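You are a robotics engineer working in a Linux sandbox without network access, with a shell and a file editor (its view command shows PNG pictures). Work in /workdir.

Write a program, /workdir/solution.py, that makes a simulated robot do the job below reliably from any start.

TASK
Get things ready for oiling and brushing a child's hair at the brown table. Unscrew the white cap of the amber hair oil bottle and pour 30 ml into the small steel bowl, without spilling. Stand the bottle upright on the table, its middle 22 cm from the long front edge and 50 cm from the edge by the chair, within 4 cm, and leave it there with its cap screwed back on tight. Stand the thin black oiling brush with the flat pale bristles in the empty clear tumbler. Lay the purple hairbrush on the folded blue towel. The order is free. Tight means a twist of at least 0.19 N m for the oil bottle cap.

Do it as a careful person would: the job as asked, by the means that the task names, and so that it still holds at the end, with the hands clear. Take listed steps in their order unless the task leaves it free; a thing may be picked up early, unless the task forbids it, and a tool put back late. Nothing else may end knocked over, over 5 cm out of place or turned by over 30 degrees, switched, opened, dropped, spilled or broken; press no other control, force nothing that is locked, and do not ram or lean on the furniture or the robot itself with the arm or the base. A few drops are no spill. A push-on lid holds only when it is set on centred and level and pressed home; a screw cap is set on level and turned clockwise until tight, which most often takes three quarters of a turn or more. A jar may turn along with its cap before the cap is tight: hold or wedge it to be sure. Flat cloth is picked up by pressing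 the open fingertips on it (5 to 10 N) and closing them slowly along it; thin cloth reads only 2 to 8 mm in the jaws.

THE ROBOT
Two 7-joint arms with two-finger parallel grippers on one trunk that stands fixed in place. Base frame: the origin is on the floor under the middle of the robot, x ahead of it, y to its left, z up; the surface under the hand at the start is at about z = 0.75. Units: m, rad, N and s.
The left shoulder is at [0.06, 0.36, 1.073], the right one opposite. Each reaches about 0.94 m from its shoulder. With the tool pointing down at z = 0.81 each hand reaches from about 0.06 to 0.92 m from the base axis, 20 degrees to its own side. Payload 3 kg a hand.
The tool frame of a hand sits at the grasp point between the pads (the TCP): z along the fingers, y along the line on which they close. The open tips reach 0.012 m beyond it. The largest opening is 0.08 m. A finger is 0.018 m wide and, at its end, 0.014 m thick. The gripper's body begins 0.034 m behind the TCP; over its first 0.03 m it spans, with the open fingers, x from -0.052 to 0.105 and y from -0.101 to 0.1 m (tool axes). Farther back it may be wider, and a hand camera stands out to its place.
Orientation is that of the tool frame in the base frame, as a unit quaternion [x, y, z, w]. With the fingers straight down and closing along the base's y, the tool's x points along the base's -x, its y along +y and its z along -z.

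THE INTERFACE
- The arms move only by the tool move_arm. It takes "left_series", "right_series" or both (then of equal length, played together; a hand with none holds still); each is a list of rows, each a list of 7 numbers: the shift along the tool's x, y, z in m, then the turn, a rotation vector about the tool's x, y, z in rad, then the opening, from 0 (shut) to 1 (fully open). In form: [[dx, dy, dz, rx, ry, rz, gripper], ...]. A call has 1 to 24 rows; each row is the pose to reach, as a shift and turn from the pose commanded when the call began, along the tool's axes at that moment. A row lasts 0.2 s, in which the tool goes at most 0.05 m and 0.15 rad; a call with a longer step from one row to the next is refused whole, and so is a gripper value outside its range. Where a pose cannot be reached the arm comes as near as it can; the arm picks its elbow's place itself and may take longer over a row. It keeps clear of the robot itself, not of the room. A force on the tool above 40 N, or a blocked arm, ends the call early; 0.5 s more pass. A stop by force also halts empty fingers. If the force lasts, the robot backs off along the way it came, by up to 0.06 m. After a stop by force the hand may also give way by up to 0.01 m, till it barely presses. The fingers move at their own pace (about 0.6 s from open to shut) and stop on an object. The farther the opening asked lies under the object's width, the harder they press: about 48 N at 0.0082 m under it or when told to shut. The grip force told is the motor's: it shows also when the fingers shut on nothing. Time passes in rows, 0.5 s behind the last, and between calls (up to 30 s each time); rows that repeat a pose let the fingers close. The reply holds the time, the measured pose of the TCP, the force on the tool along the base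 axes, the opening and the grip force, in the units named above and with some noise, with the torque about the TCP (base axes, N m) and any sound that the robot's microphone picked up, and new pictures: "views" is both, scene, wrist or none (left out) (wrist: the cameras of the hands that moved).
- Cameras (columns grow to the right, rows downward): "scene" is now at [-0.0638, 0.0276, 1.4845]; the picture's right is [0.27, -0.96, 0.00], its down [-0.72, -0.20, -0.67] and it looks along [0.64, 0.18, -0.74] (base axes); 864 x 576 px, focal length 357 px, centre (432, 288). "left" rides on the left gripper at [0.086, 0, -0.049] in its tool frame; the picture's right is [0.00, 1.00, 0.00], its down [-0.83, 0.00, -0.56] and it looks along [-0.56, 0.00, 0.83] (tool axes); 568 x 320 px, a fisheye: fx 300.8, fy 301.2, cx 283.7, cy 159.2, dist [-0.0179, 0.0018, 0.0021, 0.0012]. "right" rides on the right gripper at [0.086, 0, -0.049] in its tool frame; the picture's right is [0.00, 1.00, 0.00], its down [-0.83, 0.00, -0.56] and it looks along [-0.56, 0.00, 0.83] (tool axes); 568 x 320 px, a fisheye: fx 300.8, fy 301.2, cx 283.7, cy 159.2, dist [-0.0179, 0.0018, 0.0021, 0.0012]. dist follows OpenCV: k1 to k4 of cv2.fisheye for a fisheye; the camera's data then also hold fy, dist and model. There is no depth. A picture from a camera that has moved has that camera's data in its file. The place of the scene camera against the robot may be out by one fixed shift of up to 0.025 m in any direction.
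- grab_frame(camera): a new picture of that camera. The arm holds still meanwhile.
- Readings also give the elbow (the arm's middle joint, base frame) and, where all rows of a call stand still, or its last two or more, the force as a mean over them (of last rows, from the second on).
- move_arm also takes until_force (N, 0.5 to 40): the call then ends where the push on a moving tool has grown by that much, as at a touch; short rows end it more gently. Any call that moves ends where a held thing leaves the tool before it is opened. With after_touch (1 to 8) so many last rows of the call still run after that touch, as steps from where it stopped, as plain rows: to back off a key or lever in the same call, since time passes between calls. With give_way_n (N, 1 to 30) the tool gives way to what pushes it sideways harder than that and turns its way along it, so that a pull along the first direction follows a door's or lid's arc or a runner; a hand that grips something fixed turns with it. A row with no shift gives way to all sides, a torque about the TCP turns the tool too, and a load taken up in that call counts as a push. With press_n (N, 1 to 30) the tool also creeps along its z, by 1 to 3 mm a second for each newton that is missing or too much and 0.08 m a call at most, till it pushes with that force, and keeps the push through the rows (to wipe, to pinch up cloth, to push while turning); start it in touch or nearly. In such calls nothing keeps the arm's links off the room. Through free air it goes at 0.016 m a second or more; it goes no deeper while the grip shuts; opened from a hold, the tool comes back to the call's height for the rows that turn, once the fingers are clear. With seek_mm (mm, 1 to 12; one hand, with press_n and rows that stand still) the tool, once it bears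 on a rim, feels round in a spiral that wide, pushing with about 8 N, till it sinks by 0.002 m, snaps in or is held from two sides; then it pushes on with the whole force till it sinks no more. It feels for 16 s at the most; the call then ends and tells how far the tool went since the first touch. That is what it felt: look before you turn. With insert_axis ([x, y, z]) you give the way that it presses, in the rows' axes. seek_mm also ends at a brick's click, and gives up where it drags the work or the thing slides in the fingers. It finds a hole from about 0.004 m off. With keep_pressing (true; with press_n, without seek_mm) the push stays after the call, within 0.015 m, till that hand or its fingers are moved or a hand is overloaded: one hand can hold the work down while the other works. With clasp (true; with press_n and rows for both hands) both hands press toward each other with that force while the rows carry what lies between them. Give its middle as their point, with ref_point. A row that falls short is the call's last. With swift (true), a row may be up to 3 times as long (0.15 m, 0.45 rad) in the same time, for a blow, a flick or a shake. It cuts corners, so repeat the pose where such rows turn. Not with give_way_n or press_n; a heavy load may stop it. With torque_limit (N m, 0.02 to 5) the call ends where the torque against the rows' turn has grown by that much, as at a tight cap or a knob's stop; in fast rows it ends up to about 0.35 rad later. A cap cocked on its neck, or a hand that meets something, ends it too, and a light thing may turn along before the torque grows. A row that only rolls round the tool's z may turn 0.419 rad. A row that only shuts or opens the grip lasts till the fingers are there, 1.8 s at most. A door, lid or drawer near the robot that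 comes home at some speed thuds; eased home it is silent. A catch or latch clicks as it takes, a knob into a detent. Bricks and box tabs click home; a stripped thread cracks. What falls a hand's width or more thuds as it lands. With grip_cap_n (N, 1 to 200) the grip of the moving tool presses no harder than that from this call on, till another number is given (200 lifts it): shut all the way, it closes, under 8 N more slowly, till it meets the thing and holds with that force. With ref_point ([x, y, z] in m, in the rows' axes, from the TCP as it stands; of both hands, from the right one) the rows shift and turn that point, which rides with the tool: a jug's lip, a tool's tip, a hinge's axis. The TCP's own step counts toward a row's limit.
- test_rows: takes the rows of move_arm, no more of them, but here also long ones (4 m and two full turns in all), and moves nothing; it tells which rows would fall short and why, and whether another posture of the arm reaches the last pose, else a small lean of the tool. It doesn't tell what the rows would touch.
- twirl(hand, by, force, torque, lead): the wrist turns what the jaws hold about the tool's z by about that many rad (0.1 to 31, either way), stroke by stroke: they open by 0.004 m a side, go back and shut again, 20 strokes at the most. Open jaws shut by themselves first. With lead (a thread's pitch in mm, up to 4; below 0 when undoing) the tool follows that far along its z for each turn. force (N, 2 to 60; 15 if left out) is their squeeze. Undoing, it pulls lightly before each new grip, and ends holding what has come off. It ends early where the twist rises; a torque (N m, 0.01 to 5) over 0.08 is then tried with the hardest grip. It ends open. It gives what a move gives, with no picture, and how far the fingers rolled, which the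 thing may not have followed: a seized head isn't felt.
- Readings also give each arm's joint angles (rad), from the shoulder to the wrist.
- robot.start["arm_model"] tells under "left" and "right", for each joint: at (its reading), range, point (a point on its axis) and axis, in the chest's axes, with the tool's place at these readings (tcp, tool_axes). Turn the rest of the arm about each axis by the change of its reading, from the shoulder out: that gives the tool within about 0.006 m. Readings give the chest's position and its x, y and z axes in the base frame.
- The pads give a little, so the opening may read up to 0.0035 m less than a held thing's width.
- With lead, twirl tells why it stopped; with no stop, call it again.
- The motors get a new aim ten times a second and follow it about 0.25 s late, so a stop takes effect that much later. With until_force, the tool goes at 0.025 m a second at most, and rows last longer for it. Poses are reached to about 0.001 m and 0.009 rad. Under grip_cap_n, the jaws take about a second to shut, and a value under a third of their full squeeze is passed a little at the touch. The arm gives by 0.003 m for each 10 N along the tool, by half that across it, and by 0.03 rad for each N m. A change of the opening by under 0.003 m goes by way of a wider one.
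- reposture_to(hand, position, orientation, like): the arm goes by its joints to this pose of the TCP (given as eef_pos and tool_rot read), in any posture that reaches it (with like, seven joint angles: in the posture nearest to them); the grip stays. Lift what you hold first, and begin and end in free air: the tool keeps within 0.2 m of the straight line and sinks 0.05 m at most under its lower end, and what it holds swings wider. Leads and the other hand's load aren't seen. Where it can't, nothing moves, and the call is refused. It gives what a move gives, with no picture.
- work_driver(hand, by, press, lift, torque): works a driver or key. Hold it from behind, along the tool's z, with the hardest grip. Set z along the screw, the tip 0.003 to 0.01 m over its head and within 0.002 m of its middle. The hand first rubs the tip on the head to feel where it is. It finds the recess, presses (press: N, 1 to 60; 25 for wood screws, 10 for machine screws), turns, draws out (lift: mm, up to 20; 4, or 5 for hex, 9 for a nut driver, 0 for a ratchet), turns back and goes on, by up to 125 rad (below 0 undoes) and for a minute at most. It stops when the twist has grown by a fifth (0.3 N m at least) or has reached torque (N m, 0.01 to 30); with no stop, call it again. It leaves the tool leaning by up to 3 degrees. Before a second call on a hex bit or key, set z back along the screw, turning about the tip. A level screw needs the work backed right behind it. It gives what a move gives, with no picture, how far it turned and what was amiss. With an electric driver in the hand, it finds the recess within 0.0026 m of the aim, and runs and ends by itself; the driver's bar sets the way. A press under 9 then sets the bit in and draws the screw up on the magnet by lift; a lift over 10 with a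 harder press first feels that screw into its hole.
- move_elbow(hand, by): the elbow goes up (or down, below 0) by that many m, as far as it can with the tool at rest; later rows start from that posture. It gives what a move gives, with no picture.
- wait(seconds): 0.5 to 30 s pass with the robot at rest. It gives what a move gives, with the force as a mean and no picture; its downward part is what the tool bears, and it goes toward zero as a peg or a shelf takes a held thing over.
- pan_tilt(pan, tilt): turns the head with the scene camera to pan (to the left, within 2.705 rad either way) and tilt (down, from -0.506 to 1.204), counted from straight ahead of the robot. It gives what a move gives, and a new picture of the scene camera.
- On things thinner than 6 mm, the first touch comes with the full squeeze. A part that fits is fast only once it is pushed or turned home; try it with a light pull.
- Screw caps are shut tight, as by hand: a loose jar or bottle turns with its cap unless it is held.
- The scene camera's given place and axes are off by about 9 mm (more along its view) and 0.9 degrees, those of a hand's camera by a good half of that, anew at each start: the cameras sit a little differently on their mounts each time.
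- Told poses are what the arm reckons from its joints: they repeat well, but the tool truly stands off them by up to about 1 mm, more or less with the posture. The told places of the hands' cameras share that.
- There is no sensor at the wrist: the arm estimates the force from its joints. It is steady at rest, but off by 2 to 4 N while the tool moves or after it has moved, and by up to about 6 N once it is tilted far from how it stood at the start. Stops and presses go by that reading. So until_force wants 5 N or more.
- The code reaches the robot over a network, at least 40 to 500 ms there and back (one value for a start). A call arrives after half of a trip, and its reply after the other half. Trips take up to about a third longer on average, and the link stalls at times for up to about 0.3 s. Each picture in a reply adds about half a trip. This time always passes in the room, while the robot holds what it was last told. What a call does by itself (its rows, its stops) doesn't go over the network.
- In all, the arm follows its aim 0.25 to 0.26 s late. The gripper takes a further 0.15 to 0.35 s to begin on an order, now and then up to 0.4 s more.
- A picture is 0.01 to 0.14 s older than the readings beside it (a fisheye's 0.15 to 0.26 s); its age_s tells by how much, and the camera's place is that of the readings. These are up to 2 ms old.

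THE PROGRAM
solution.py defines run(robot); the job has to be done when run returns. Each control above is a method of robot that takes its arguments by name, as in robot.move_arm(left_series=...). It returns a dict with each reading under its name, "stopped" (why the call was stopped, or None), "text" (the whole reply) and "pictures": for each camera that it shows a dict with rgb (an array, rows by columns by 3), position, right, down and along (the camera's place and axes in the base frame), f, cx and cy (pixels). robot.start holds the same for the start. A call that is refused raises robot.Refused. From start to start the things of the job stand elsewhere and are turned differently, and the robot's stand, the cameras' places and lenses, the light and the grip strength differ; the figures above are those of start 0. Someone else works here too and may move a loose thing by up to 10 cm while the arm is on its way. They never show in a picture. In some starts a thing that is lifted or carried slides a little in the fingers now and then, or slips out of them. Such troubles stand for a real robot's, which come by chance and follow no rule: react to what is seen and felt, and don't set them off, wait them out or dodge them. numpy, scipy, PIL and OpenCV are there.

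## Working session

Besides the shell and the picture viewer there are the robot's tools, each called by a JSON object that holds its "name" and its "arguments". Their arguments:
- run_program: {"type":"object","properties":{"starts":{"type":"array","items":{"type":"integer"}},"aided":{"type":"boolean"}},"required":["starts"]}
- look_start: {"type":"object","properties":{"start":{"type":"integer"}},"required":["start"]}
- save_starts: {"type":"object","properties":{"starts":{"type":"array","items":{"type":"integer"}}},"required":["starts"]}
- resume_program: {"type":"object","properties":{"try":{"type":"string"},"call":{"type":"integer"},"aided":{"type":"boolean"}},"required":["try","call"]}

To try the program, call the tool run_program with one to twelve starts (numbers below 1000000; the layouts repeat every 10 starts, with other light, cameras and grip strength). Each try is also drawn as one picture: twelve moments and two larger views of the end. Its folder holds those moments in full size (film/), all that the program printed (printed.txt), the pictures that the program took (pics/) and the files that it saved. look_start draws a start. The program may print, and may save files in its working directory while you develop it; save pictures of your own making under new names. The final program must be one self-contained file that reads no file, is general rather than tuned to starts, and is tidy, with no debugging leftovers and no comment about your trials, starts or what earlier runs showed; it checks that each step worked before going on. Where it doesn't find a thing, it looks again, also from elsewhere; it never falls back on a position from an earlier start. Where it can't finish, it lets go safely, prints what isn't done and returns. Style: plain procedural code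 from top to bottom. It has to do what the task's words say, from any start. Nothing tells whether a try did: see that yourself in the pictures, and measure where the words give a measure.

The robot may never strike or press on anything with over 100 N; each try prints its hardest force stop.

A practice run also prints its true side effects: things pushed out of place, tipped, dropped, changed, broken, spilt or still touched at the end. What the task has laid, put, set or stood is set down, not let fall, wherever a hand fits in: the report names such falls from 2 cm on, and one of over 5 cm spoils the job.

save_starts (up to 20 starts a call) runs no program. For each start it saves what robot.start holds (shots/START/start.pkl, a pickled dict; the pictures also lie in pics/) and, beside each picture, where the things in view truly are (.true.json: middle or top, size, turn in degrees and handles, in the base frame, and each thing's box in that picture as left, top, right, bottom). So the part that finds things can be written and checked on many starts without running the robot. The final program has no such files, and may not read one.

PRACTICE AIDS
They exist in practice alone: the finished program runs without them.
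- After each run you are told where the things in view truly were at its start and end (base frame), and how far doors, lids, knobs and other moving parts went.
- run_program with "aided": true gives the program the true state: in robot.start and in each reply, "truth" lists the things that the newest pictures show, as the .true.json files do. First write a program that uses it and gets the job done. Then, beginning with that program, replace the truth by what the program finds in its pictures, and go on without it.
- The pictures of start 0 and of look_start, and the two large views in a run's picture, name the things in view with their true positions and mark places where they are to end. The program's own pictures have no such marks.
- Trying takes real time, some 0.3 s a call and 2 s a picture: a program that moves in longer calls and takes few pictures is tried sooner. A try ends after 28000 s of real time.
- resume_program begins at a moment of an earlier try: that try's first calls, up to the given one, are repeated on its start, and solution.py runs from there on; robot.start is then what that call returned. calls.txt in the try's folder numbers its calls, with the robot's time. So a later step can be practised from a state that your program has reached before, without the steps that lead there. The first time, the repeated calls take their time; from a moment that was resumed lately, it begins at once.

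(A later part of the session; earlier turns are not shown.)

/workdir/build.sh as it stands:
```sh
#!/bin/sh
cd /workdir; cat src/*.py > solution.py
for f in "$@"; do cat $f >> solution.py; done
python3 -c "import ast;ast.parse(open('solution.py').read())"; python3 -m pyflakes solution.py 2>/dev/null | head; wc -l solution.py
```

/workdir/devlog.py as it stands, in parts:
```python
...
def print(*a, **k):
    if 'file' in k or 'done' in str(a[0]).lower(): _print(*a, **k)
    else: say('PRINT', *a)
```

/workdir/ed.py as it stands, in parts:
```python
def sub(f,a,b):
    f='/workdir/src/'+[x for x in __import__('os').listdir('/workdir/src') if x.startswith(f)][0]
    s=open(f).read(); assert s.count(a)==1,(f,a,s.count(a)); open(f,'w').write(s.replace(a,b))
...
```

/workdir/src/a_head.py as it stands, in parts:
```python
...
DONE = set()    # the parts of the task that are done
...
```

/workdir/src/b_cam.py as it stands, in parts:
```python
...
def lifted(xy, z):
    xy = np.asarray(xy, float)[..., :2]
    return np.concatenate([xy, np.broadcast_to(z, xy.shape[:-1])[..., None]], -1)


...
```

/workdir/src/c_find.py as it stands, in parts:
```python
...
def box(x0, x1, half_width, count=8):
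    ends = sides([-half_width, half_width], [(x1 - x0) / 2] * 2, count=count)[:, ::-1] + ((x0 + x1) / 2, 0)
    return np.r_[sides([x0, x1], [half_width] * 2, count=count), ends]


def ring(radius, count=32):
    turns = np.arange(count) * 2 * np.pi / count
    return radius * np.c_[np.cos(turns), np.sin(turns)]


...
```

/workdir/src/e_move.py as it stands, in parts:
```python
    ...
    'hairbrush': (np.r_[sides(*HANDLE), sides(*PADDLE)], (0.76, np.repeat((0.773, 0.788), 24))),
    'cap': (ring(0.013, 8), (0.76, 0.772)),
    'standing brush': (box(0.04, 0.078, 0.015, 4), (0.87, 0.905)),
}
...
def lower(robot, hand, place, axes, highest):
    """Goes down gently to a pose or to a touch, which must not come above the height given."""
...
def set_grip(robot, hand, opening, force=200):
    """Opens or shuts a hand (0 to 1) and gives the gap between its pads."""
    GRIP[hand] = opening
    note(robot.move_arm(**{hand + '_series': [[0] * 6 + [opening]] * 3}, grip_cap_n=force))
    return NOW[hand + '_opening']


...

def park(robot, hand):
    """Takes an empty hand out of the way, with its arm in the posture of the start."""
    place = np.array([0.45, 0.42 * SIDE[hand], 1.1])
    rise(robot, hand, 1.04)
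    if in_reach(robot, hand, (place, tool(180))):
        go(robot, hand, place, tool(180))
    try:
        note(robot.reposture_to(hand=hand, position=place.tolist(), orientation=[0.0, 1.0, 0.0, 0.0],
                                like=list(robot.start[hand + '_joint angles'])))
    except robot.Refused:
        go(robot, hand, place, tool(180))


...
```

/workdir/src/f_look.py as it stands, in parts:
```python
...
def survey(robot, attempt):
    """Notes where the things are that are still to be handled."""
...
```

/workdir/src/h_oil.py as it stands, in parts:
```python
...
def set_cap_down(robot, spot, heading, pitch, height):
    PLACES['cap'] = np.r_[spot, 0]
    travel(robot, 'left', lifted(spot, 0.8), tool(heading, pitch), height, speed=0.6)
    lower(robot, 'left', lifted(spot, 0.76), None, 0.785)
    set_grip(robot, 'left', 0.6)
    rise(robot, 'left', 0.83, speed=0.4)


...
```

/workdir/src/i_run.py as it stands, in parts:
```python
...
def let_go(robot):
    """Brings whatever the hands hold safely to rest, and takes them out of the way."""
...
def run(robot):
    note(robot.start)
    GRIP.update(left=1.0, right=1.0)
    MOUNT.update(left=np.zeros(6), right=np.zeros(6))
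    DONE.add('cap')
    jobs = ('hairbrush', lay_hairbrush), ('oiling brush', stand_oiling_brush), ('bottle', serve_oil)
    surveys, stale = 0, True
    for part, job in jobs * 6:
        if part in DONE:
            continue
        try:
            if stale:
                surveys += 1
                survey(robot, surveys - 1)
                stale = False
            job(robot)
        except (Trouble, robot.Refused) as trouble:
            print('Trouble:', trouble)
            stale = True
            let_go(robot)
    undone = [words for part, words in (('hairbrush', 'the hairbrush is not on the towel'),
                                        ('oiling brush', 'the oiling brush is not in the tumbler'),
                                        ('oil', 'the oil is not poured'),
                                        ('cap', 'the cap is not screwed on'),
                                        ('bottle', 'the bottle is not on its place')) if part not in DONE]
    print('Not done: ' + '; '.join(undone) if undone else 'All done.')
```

```bash
cd /workdir && cp -r src src_033 && cat ed.py && python3 - <<'E'
from ed import *
sub('h', """    lower(robot, 'left', lifted(spot, 0.76), None, 0.785)
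    set_grip(robot, 'left', 0.6)
""", """    lower(robot, 'left', lifted(spot, 0.76), None, 0.785)
    release(robot, 'left', 0.6)
""")
sub('e', '''def park(robot, hand):''', '''def release(robot, hand, opening):
    """Eases the grip before it opens, so that a light thing stays where it stands."""
    for step in (0, opening):
        set_grip(robot, hand, step, 5)


def park(robot, hand):''')
sub('e', """    'cap': (ring(0.013, 8), (0.76, 0.772)),
""", """    'oiling brush': (box(-0.085, 0.085, 0.012, 16), (0.758,)),
    'cap': (ring(0.013, 8), (0.76, 0.772)),
""")
sub('i', """    for part, job in jobs * 6:
        if part in DONE:
            continue
        try:
            if stale:
                surveys += 1
                survey(robot, surveys - 1)
                stale = False
            job(robot)
        except (Trouble, robot.Refused) as trouble:
            print('Trouble:', trouble)
            stale = True
            let_go(robot)
""", """    for part, job in jobs * 3:
        for _ in range(3):
            if part in DONE:
                break
            try:
                if stale:
                    surveys += 1
                    survey(robot, surveys - 1)
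                    stale = False
                job(robot)
            except (Trouble, robot.Refused) as trouble:
                print('Trouble:', trouble)
                stale = True
                let_go(robot)
                if isinstance(trouble, NoWay):
                    break
""")
E
cat src/b_cam.py src/c_find.py
```

```text
def sub(f,a,b):
    f='/workdir/src/'+[x for x in __import__('os').listdir('/workdir/src') if x.startswith(f)][0]
    s=open(f).read(); assert s.count(a)==1,(f,a,s.count(a)); open(f,'w').write(s.replace(a,b))
def fn(f,name,new):
    import re,os
    f='/workdir/src/'+[x for x in os.listdir('/workdir/src') if x.startswith(f)][0]
    s=open(f).read(); m=re.search(r'^def '+name+r'\(.*?(?=^\S|\Z)',s,re.S|re.M); 
    body=re.search(r'^def '+name+r'\(.*\n(?:(?:[ \t].*)?\n)*',s,re.M); old=body.group(0); tail=len(old)-len(old.rstrip('\n'))
    open(f,'w').write(s.replace(old,(new.strip('\n')+'\n'*tail) if new.strip() else ''))


# ---------------------------------------------------------------- cameras

def ramp(values, none, full):
    return np.clip((values - none) / (full - none), 0, 1).astype(np.float32)


def softened(errors):
    """Errors shrunk so that gross ones count little in a least-squares fit."""
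    return np.sign(errors) * np.sqrt(np.log1p(errors ** 2))


def above_surroundings(values, spread):
    """How far values lie above the median round them; this takes out glare and shadow."""
    coded = np.clip(values * 127 / spread + 128, 0, 255).astype(np.uint8)
    return values - (cv2.medianBlur(coded, 121) - 127.5) * spread / 127


def make_view(hand, picture, readings):
    """A hand camera's picture with its told pose, its lens and its maps of the telling colours."""
    rgb = np.ascontiguousarray(picture['rgb']).astype(np.float32)
    logs = np.log(cv2.GaussianBlur(rgb, (0, 0), 0.7) + 10)
    red, blue = logs[..., 0] - logs[..., 1], logs[..., 2] - logs[..., 1]
    light = logs.mean(2) - np.median(logs[:230].mean(2))
    grey = ramp(np.abs(red), 0.17, 0.07) * ramp(np.abs(blue + 0.03), 0.25, 0.15)
    lighter, redder = above_surroundings(light, 2.0), above_surroundings(red, 0.5)
    axes = np.array([picture['right'], picture['down'], picture['along']]).T
    return dict(hand=hand, rgb=rgb, opening=readings[hand + '_opening'],
                tcp=np.array(readings[hand + '_eef_pos'], float),
                tool=Rot.from_quat(readings[hand + '_tool_rot']).as_matrix(),
                told_at=np.array(picture['position'], float), told_axes=Rot.from_matrix(axes).as_matrix(),
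                focal=np.array([picture['f'], picture['fy']]),
                centre=np.array([picture['cx'], picture['cy']]), dist=np.array(picture['dist'], float),
                light=light, grey=grey, pale=ramp(light, -0.1, 0.8) * ramp(red, 0.25, 0.12),
                black=grey * ramp(redder, -0.02, -0.09) * ramp(lighter, 0.45, 0.2),
                white=ramp(lighter, 0.15, 0.6) * ramp(red, 0.25, 0.12), hollow=ramp(light, -0.3, -1.3),
                purple=ramp(red, 0.05, 0.2) * ramp(blue, 0.1, 0.4),
                blue=ramp(red, -0.04, -0.16) * ramp(blue, 0.1, 0.25),
                amber=ramp(red, 0.28, 0.44) * ramp(blue, -0.28, -0.55),
                wood=ramp(red, 0.08, 0.15) * ramp(blue, -0.5, -0.35) * ramp(light, 0.7, 0.4),
                oil=-blue - 0.7 * red, hidden=np.zeros_like(light))


def hide_hairbrush(view):
    """Marks the part of a view that the hairbrush covers as telling nothing."""
    purple = cv2.morphologyEx((view['purple'] > 0.5).astype(np.uint8), cv2.MORPH_OPEN, np.ones((3, 3)))
    if purple.any():
        cv2.fillConvexPoly(view['hidden'], cv2.convexHull(cv2.findNonZero(purple)), 1.0)
        view['hidden'] = cv2.dilate(view['hidden'], np.ones((11, 11)))


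def camera_pose(view, mount=None):
    """Place and axes of the camera, corrected for how it sits on its mount."""
    mount = MOUNT[view['hand']] if mount is None else mount
    axes = view['told_axes']
    return view['told_at'] + axes @ mount[:3], axes @ Rot.from_rotvec(mount[3:]).as_matrix()


def lens_factor(view, angle):
    a2, k = angle * angle, view['dist']
    return 1 + a2 * (k[0] + a2 * (k[1] + a2 * (k[2] + a2 * k[3])))


def project(view, points, mount=None):
    """Pixels of base-frame points."""
    at, axes = camera_pose(view, mount)
    local = (np.asarray(points) - at) @ axes
    off_axis = np.hypot(local[..., 0], local[..., 1]) + 1e-12
    angle = np.arctan2(off_axis, local[..., 2])
    scale = angle * lens_factor(view, np.minimum(angle, 1.3)) / off_axis
    return view['centre'] + view['focal'] * local[..., :2] * scale[..., None]


def mark(view, kind, point):
    """Fills one of a view's maps in a small disc round a base-frame point."""
    cv2.circle(view[kind], project(view, point).astype(int).tolist(), 20, 1, -1)


def sample(image, pixels):
    """Values of an image at sub-pixel places."""
    flat = np.asarray(pixels, np.float32).reshape(-1, 2)
    padded = np.resize(flat, (len(flat) // 1024 + 1, 1024, 2))
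    values = cv2.remap(image, padded, None, cv2.INTER_LINEAR, borderMode=cv2.BORDER_REPLICATE)
    return values.reshape(-1, *image.shape[2:])[:len(flat)].reshape(pixels.shape[:-1] + image.shape[2:])


def in_picture(view, pixels):
    return ((pixels > 2) & (pixels < np.array(view['rgb'].shape[1::-1]) - 3)).all(-1)


def finger_corners(view):
    """Base-frame places of the corners where the black pads meet the grey fingers."""
    side = view['opening'] / 2 + 0.00985
    return view['tcp'] + np.array([[0.009, -side, -0.00406], [0.009, side, -0.00406]]) @ view['tool'].T


def in_sight(view, pixels):
    """Inside the picture and not behind the hand's own fingers."""
    (left, row), (right, _) = project(view, finger_corners(view))
    u, below = pixels[..., 0], pixels[..., 1] - row
    outside = np.maximum(left - u, u - right)
    return in_picture(view, pixels) & ~((below > -45) & (outside > -54) & (outside < 65 + 1.2 * below))


def grid(centre, half, cell):
    """Square-celled grid of base x (rows) and y (columns) round a centre."""
    counts = np.round(np.broadcast_to(half, 2) / cell)
    xs, ys = (centre[i] + np.arange(-counts[i], counts[i] + 1) * cell for i in (0, 1))
    return np.stack(np.meshgrid(xs, ys, indexing='ij'), -1)


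def lifted(xy, z):
    xy = np.asarray(xy, float)[..., :2]
    return np.concatenate([xy, np.broadcast_to(z, xy.shape[:-1])[..., None]], -1)


def plan_view(view, kind, cells, z):
    """One of a view's maps laid onto the level plane at height z, and how well it is seen there."""
    points = lifted(cells, z)
    pixels = project(view, points)
    rays = camera_pose(view)[0] - points
    steepness = rays[..., 2] / np.linalg.norm(rays, axis=-1)
    seen = in_sight(view, pixels) * (1 - sample(view['hidden'], pixels))
    return sample(view[kind], pixels), seen * ramp(steepness, 0.45, 1.0) ** 2


def peak_offset(three):
    """Sub-sample place of a peak from the three values round it."""
    return 0.5 * (three[0] - three[2]) / np.minimum(three[0] - 2 * three[1] + three[2], -1e-9)


def best_match(image, patch):
    """Sub-pixel row and column of a patch's best place in an image, its score and its sharpness."""
    score = cv2.matchTemplate(image, patch, cv2.TM_CCOEFF_NORMED)
    contrast = cv2.matchTemplate(image, patch, cv2.TM_CCOEFF)
    r, c = np.unravel_index((score * (contrast > contrast.max() / 2)).argmax(), score.shape)
    if not (0 < r < score.shape[0] - 1 and 0 < c < score.shape[1] - 1):
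        return None, 0, 0
    near = score[r - 1:r + 2, c - 1:c + 2]
    twist = (near[0, 0] + near[2, 2] - near[0, 2] - near[2, 0]) / 4
    bend = -np.array([[np.diff(near[:, 1], 2)[0], twist], [twist, np.diff(near[1], 2)[0]]])
    slope = np.array([near[2, 1] - near[0, 1], near[1, 2] - near[1, 0]]) / 2
    sharpness = np.linalg.eigvalsh(bend)[0]
    if sharpness < 0.01:
        return None, 0, 0
    return np.array([r, c]) + np.linalg.solve(bend, slope), score[r, c], sharpness


def see_finger_corners(views):
    """Pixels of the two finger corners in one camera's views, or None."""
    steady = np.median([view['rgb'].mean(2) for view in views], axis=0).astype(np.float32)
    down, across = np.mgrid[-8:9, -8:9]
    found = []
    for side, guess in zip((1, -1), project(views[0], finger_corners(views[0]))):
        inside_pad = np.minimum(0.927 * side * across + 0.375 * down, 0.809 * side * across - 0.588 * down)
        u, v = np.round(guess).astype(int) - 50
        place, score, _ = best_match(steady[v:v + 101, u:u + 101], ramp(inside_pad, 1, -1))
        if score < 0.8:
            return None
        found.append(place[::-1] + (u + 8, v + 8))
    return np.array(found) if abs(found[0][1] - found[1][1]) < 12 else None


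def match_views(views, reach):
    """Pairs of rays, in their cameras' axes, to the same small marks on the table."""
    cell, half = 0.0015, 8
    span = half + reach
    cells = grid((0.6, 0.0), (0.3, 0.55), cell)
    maps = []
    for view in views:
        light, weight = plan_view(view, 'light', cells, TABLE)
        seen = cv2.erode((weight > 0.2).astype(np.uint8), np.ones((2 * span + 1,) * 2), borderValue=0)
        maps.append((light - cv2.GaussianBlur(light, (0, 0), 6), seen))
    poses = [camera_pose(view) for view in views]
    index, rays = [], []
    for i, (first, seen) in enumerate(maps):
        corners = cv2.goodFeaturesToTrack(first, 200, 0.002, 8, mask=seen, blockSize=9)
        for c, r in [] if corners is None else corners[:, 0].astype(int):
            for j, (second, also_seen) in enumerate(maps):
                if j == i or not also_seen[r, c]:
                    continue
                place, score, sharpness = best_match(second[r - span:r + span + 1, c - span:c + span + 1],
                                                     first[r - half:r + half + 1, c - half:c + half + 1])
                if score > 0.8 and sharpness > 0.035:
                    spots = cells[r, c], cells[r, c] + (place - reach) * cell
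                    index.append((i, j))
                    rays.append([(lifted(spot, TABLE) - poses[k][0]) @ poses[k][1]
                                 for k, spot in zip((i, j), spots)])
    return np.array(index, int).reshape(-1, 2), np.array(rays).reshape(-1, 2, 3)


def calibrate(views):
    """Finds how the cameras sit on the hands, from the fingers and from marks seen in several views."""
    own = {hand: [view for view in views if view['hand'] == hand] for hand in HANDS}
    corners = {hand: see_finger_corners(own[hand]) for hand in HANDS}

    def misfit(x):
        mounts = dict(zip(HANDS, x.reshape(2, 6)))
        poses = [camera_pose(view, mounts[view['hand']]) for view in views]
        at, axes = (np.array(part)[index] for part in zip(*poses))
        ways = np.einsum('nsij,nsj->nsi', axes, rays)
        slope = ways[..., :2] / ways[..., 2:]
        spots = at[..., :2] + slope * (TABLE - at[..., 2:])
        gap, parallax = spots[:, 0] - spots[:, 1], slope[:, 0] - slope[:, 1]
        size = np.linalg.norm(parallax, axis=1) + 1e-9
        across = (gap[:, 0] * parallax[:, 1] - gap[:, 1] * parallax[:, 0]) / size
        along = (gap * parallax).sum(1) / size + 0.002 * size
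        marks = np.r_[across, along * 0.001 / np.hypot(0.001, 0.006 * size)] / 0.001
        parts = [softened(marks) * np.sqrt(100 / (len(index) + 100)), x / 0.007]
        for hand in HANDS:
            if corners[hand] is not None:
                pixels = [project(view, finger_corners(view), mounts[hand]) for view in own[hand]]
                parts.append((np.mean(pixels, axis=0) - corners[hand]).ravel() / 0.5)
        return np.concatenate(parts)

    index, rays = np.zeros((0, 2), int), np.zeros((0, 2, 3))
    for reach in (None, 8, 4):
        if reach:
            index, rays = match_views(views, reach)
        fit = least_squares(misfit, np.r_[MOUNT['left'], MOUNT['right']], x_scale=0.005, max_nfev=40)
        MOUNT.update(zip(HANDS, fit.x.reshape(2, 6)))
    return len(index) > 100 and all(corners[hand] is not None for hand in HANDS)


# ---------------------------------------------------------------- finding things on the table

def sides(xs, half_widths, inset=0.0, count=12):
    """Points along both sides of a shape that is symmetric about its x axis."""
    x = np.linspace(xs[0], xs[-1], count)
    y = np.interp(x, xs, half_widths) - inset
    return np.r_[np.c_[x, y], np.c_[x, -y]]


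def box(x0, x1, half_width, count=8):
    ends = sides([-half_width, half_width], [(x1 - x0) / 2] * 2, count=count)[:, ::-1] + ((x0 + x1) / 2, 0)
    return np.r_[sides([x0, x1], [half_width] * 2, count=count), ends]


def ring(radius, count=32):
    turns = np.arange(count) * 2 * np.pi / count
    return radius * np.c_[np.cos(turns), np.sin(turns)]


def corner(inset):
    """Points along the table's front and right edges, as seen from the bottle's place on it."""
    return np.r_[np.c_[np.full(40, inset), np.linspace(0.03, 0.9, 40)],
                 np.c_[np.linspace(0.03, 0.45, 40), np.full(40, inset)]] - BOTTLE_PLACE


HANDLE = [-0.105, -0.07, -0.02, 0.005], [0.0125, 0.014, 0.0115, 0.027]
PADDLE = [0.02, 0.055, 0.10], [0.03, 0.034, 0.027]
TAIL = [-0.08, 0.02, 0.043, 0.052], [0.003, 0.006, 0.017, 0.017]
CAP_DISC = np.r_[ring(0.004, 8), ring(0.009, 16)]

# For each thing: the headings to try, the least score that counts as found, and what it looks
# like from above: (colour map, height, points in its own axes, weight).  Its x points to its head.
LOOKS = {
    'table': (np.arange(-12, 13, 2), 0.4, [
        ('wood', TABLE, corner(0.004), 0.5), ('wood', TABLE, corner(0.02), 0.5),
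        ('wood', TABLE, corner(-0.004), -0.5), ('wood', TABLE, corner(-0.02), -0.5)]),
    'towel': (np.arange(0, 180, 10), 0.5, [
        ('blue', 0.8, box(-0.09, 0.09, 0.06), 0.5), ('blue', 0.8, box(-0.11, 0.11, 0.08), 0.5),
        ('blue', 0.8, box(-0.125, 0.125, 0.094), -0.3), ('blue', 0.8, box(-0.145, 0.145, 0.114), -0.3)]),
    'hairbrush': (np.arange(0, 360, 6), 0.45, [
        ('purple', 0.763, sides(*HANDLE, 0.003), 0.7), ('purple', 0.763, sides(*HANDLE, -0.003), -0.7),
        ('purple', 0.763, sides(*PADDLE, 0.003), 0.15), ('purple', 0.763, sides(*PADDLE, -0.004), -0.15),
        ('purple', 0.763, np.array([[-0.113, 0.0]]), 0.15), ('purple', 0.763, np.array([[-0.121, 0.0]]), -0.15)]),
    'oiling brush': (np.arange(0, 360, 5), 0.35, [
        ('white', 0.754, box(0.059, 0.081, 0.014, 4), 0.3), ('white', 0.754, box(0.053, 0.087, 0.02, 4), -0.3),
        ('black', 0.754, sides(*TAIL, 0.0025), 0.7), ('black', 0.754, sides(*TAIL, -0.003), -0.7)]),
    'bottle': ([0], 0.57, [
        ('amber', 0.845, ring(0.019), 1.1), ('amber', 0.845, ring(0.028), -0.6),
        ('pale', 0.878, ring(0.009), 0.5), ('pale', 0.878, ring(0.018), -0.35)]),
    'open bottle': ([0], 0.42, [
        ('amber', 0.845, ring(0.019), 0.8), ('amber', 0.845, ring(0.028), -0.6), ('hollow', 0.872, ring(0.004), 0.2)]),
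    'cap': ([0], 0.4, [
        ('grey', 0.768, CAP_DISC, 1.0), ('grey', 0.765, ring(0.022), -0.8),
        ('white', 0.768, CAP_DISC, 0.3), ('white', 0.765, ring(0.022), -0.6)]),
    'fallen bottle': (np.arange(0, 360, 8), 0.45, [
        ('amber', 0.772, box(0.02, 0.035, 0.016, 4), 0.4), ('amber', 0.772, box(-0.057, -0.052, 0.016, 4), 0.2),
        ('amber', 0.772, box(-0.068, 0.06, 0.028), -0.5),
        ('pale', 0.772, box(0.051, 0.065, 0.008, 4), 0.4), ('pale', 0.772, box(0.042, 0.075, 0.018, 4), -0.4)]),
    'bowl': ([0], 0.35, [
        ('grey', 0.788, ring(0.037), 0.6), ('grey', 0.788, ring(0.02), 0.4), ('grey', 0.788, ring(0.045), -0.6),
        ('grey', 0.788, ring(0.055), -0.4)]),
    'tumbler': ([0], 0.55, None),
}
TOWEL_THICKNESS = 0.055


def looks(name):
    return LOOKS['open bottle' if name == 'bottle' and 'cap' not in DONE else name]


def turned(points, heading):
    c, s = np.cos(np.radians(heading)), np.sin(np.radians(heading))
    x, y = np.moveaxis(np.asarray(points, float)[..., :2], -1, 0)
    return np.stack([c * x - s * y, s * x + c * y], -1)


def toward(heading, distance=1.0):
    return lifted(turned((distance, 0), heading), 0)


def wrapped(angle):
    return (angle + 180) % 360 - 180


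def fused(views, kind, cells, z):
    """The views' joint map of one colour on a level plane, times how surely it is seen; and that."""
    maps, weights = (np.array(part) for part in zip(*[plan_view(view, kind, cells, z) for view in views]))
    sure = np.minimum(weights.sum(0) / 0.05, 1)
    mean = (maps * weights).sum(0) / (weights.sum(0) + 1e-6)
    return cv2.GaussianBlur(np.dstack([mean * sure, sure]).astype(np.float32), (0, 0), 0.8)


def best_place(views, layers, centre, half, headings, cell, stride):
    """Slides and turns a thing's look over an area; gives the best place and its score."""
    edge = int(max(np.linalg.norm(layer[2], axis=1).max() for layer in layers) / cell) + 2
    cells = grid(centre, np.asarray(half) + edge * cell, cell)
    rows, columns = np.array(cells.shape[:2]) - 2 * edge
    maps = {key: fused(views, key[0], cells, key[1]) for key in {layer[:2] for layer in layers}}
    best = None, -np.inf
    for heading in headings:
        score = 0
        for kind, z, points, weight in layers:
            starts = np.round(turned(points, heading) / cell).astype(int) + edge
            total = sum(maps[kind, z][r:r + rows:stride, c:c + columns:stride] for r, c in starts)
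            doubt = 0.15 * (len(points) - total[..., 1])
            score = score + weight * (total[..., 0] + doubt * (weight < 0)) / (total[..., 1] + doubt)
        r, c = np.unravel_index(score.argmax(), score.shape)
        if score[r, c] > best[1]:
            best = np.r_[cells[edge + r * stride, edge + c * stride], heading], score[r, c]
    return best


def match_look(views, name, centre, half, lift):
    headings = looks(name)[0]
    layers = [(kind, z + lift, points, weight) for kind, z, points, weight in looks(name)[2]]
    cell = 0.004 if name in ('table', 'towel') else 0.002
    place, _ = best_place(views, layers, centre, half, headings, cell, 2)
    near = np.unique(place[2] + np.ptp(headings[:2]) * np.linspace(-1, 1, 13))
    return best_place(views, layers, place, 5 * cell, near, cell / 2, 1)


def match_rim(views, centre, half, height, radius, shade):
    """Looks for a rim that shows from above as a thin ring, dark (shade -1) or bright (1)."""
    cell = 0.001
    cells = grid(centre, np.asarray(half) + 0.045, cell)
    scores = []
    for view in views:
        light, weight = plan_view(view, 'light', cells, height)
        light = shade * cv2.GaussianBlur(light, (0, 0), 0.8)
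        score = np.zeros_like(light)
        for way in ring(1.0, 36)[:18]:
            r, c = np.round(3.4 * way).astype(int)
            beside = np.maximum(np.roll(light, (r, c), (0, 1)), np.roll(light, (-r, -c), (0, 1)))
            line = cv2.dilate(ramp(light - beside, 0.02, 0.15) * (weight > 0.1), np.ones((3, 3)))
            r, c = np.round(radius / cell * way).astype(int)
            score += np.roll(line, (r, c), (0, 1)) + np.roll(line, (-r, -c), (0, 1))
        scores.append(cv2.dilate(score / 36, np.ones((3, 3))))
    joint = cv2.GaussianBlur(np.sort(scores, axis=0)[-2:].mean(0), (0, 0), 1.0)
    best = np.unravel_index(joint.argmax(), joint.shape)
    return np.r_[cells[best], 0.0], joint[best]


def match(views, name, centre=(0.58, 0.0), half=(0.4, 0.72), lift=0.0):
    """The place and heading in an area at which a thing fits the views best, and its score."""
    if name == 'tumbler':
        return match_rim(views, centre, half, 0.842, 0.039, -1)
    if name == 'bowl':
        centre, rim_score = match_rim(views, centre, half, 0.788, 0.04, 1)
        place, score = match_look(views, name, centre, 0.0, lift)
        return place, (score + rim_score) / 2
    return match_look(views, name, centre, half, lift)


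def find(views, name):
    """Notes where on the table the views show a thing; tells whether they do."""
    area = ((0.58, 0.0), (0.25, 0.3)) if name == 'table' else ()
    lifts = np.linspace(0, TOWEL_THICKNESS, 3) if name == 'hairbrush' else [0.0]
    place, score = max((match(views, name, *area, lift=lift) for lift in lifts), key=lambda found: found[1])
    PLACES.pop(name, None)
    if score > looks(name)[1]:
        PLACES[name] = place
    return name in PLACES


def over_towel(points, margin=0.0):
    offsets = turned(points[..., :2] - PLACES['towel'][:2], -PLACES['towel'][2])
    return (np.abs(offsets) < np.array([0.119, 0.088]) - margin).all(-1)


def towel_misfit(view):
    """The area (m2) in which a view past the held hairbrush disagrees with the towel's noted place."""
    hide_hairbrush(view)
    cells = grid(PLACES['towel'], 0.2, 0.002)
    blue, weight = plan_view(view, 'blue', cells, 0.8)
    wrong = np.where(blue > 0.5, ~over_towel(cells, -0.018), over_towel(cells, 0.018))
    return (wrong & (weight > 0.01)).sum() * 0.002 ** 2


def lift_of(name, along=0.0):
    """How high the towel props up the hairbrush, so far along it, when it lies wholly or partly on it."""
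    if name != 'hairbrush' or 'towel' not in PLACES:
        return 0.0
    steps, balance = np.arange(-0.115, 0.116, 0.005), 0.02
    propped = steps[over_towel(PLACES[name][:2] + steps[:, None] * turned((1, 0), PLACES[name][2]), 0.008)]
    if len(propped) == 0:
        return 0.0
    edge = propped[np.abs(propped - balance).argmin()]
    foot = -0.115 * np.sign(edge - balance)
    return TOWEL_THICKNESS * (1.0 if abs(edge - balance) < 0.003 else (along - foot) / (edge - foot))


def darkened(before, after):
    """The share of the tumbler's inside that has grown darker between two views from one place."""
    cells = grid(PLACES['tumbler'], 0.028, 0.001)
    old, new = (cv2.GaussianBlur(plan_view(view, 'light', cells, 0.815)[0], (0, 0), 1.0) for view in (before, after))
    return (old - new > 0.15).mean()
```

```bash
cd /workdir && ./build.sh devlog.py && head -40 t71.py && (timeout 400 python3 t71.py | tail -15)
```

```text
1787 solution.py
from dev import *
import kin, collections
for f in 'efgh': exec(open(glob.glob(f'src/{f}_*.py')[0]).read())
def in_reach(robot,hand,*goals):
    q=kin.M[hand]['at']
    for p,R in goals:
        best=None
        for d in (0,-2,2):
            q0=q.copy(); q0[6]+=d
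            qq,e,mg=kin.ik(hand,p,R,q0,it=60)
            if e<2e-3: best=qq; break
        if best is None: return False
        q=best
    return True
rng=np.random.default_rng(int(sys.argv[1]))
def layout():
    while True:
        fx=rng.choice([.30,.35]); g=np.array([fx+.22,rng.choice([-.038,.012,.062]),0]); dy=g[1]-.012
        P=dict(table=g)
        P['hairbrush']=np.array([fx+rng.uniform(.04,.10),dy+rng.uniform(-.16,.06),rng.choice([-90,90])+rng.uniform(-20,20)])
        P['towel']=np.array([fx+rng.uniform(.09,.15),dy+rng.uniform(.2,.4),rng.uniform(0,180)])
        P['oiling brush']=np.array([fx+rng.uniform(.05,.2),dy+rng.uniform(-.42,-.12),rng.uniform(0,360)])
        P['tumbler']=np.array([fx+rng.uniform(.32,.48),dy+rng.uniform(.02,.2),0])
        P['bowl']=np.array([fx+rng.uniform(.03,.22),dy+rng.uniform(-.33,-.08),0])
        P['bottle']=np.array([fx+rng.uniform(.15,.25),dy+rng.uniform(-.03,.1),0])
        out={n:P[n][:2]+turned(SOLIDS[n][0],P[n][2]) for n in ('hairbrush','towel','tumbler','bowl','bottle')}
        out['oiling brush']=P['oiling brush'][:2]+turned(box(-.085,.085,.017),P['oiling brush'][2])
        ns=list(out)
        if all(np.linalg.norm(out[a][:,None]-out[b],axis=2).min()>.025 for i,a in enumerate(ns) for b in ns[:i]) and np.linalg.norm(out['bowl']-g[:2],axis=1).min()>.03 and all(o[:,0].min()>fx-.03 for o in out.values()): return P
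C=collections.Counter()
def t(name,f):
    try: return f()
    except NoWay as e: C[name]+=1; print(name,{k:v.round(3).tolist() for k,v in PLACES.items()}) if C[name]<3 else 0; return None
for it in range(int(sys.argv[2])):
    PLACES.clear(); PLACES.update(layout()); DONE.clear(); DONE.add('cap'); C['n']+=1
    hands = HANDS if PLACES['towel'][1] < 0.22 else ['left']
    grasps = [(abs(along + 0.05) * 20 + abs(turn - 180) / 250 + (hand == 'right') * 2, hand, along, turn) for hand in hands for along in (-0.035, -0.05, -0.065, -0.08, -0.095) for turn in (180, 0)]
    try: r=choose_grasp(None,'hairbrush',grasps,.7655,.6)
    except NoWay:
        C['hb postponed']+=1; b=PLACES['bottle']; PLACES['bottle']=PLACES['table']Traceback (most recent call last):
  File "/workdir/t71.py", line 15, in <module>
    rng=np.random.default_rng(int(sys.argv[1]))
                                  ~~~~~~~~^^^
IndexError: list index out of range
```

```bash
cd /workdir && (timeout 300 python3 t71.py 5 60 | tail -8 | cut -c1-400)
```

```text
hb {'table': [0.57, 0.012, 0.0], 'hairbrush': [0.392, -0.152, 109.855], 'towel': [0.491, 0.361, 74.99], 'oiling brush': [0.513, -0.415, 310.438], 'tumbler': [0.804, 0.171, 0.0], 'bowl': [0.495, -0.184, 0.0]}
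ob {'table': [0.57, 0.012, 0.0], 'hairbrush': [0.483, 0.336, 106.202], 'towel': [0.483, 0.336, 106.202], 'oiling brush': [0.53, -0.12, 249.48], 'tumbler': [0.721, 0.08, 0.0], 'bowl': [0.396, -0.221, 0.0], 'bottle': [0.599, 0.01, 0.0]}
Counter({'n': 60, 'hb postponed': 9, 'relay': 8, 'hb shift': 3, 'hb': 1, 'ob': 1})
```

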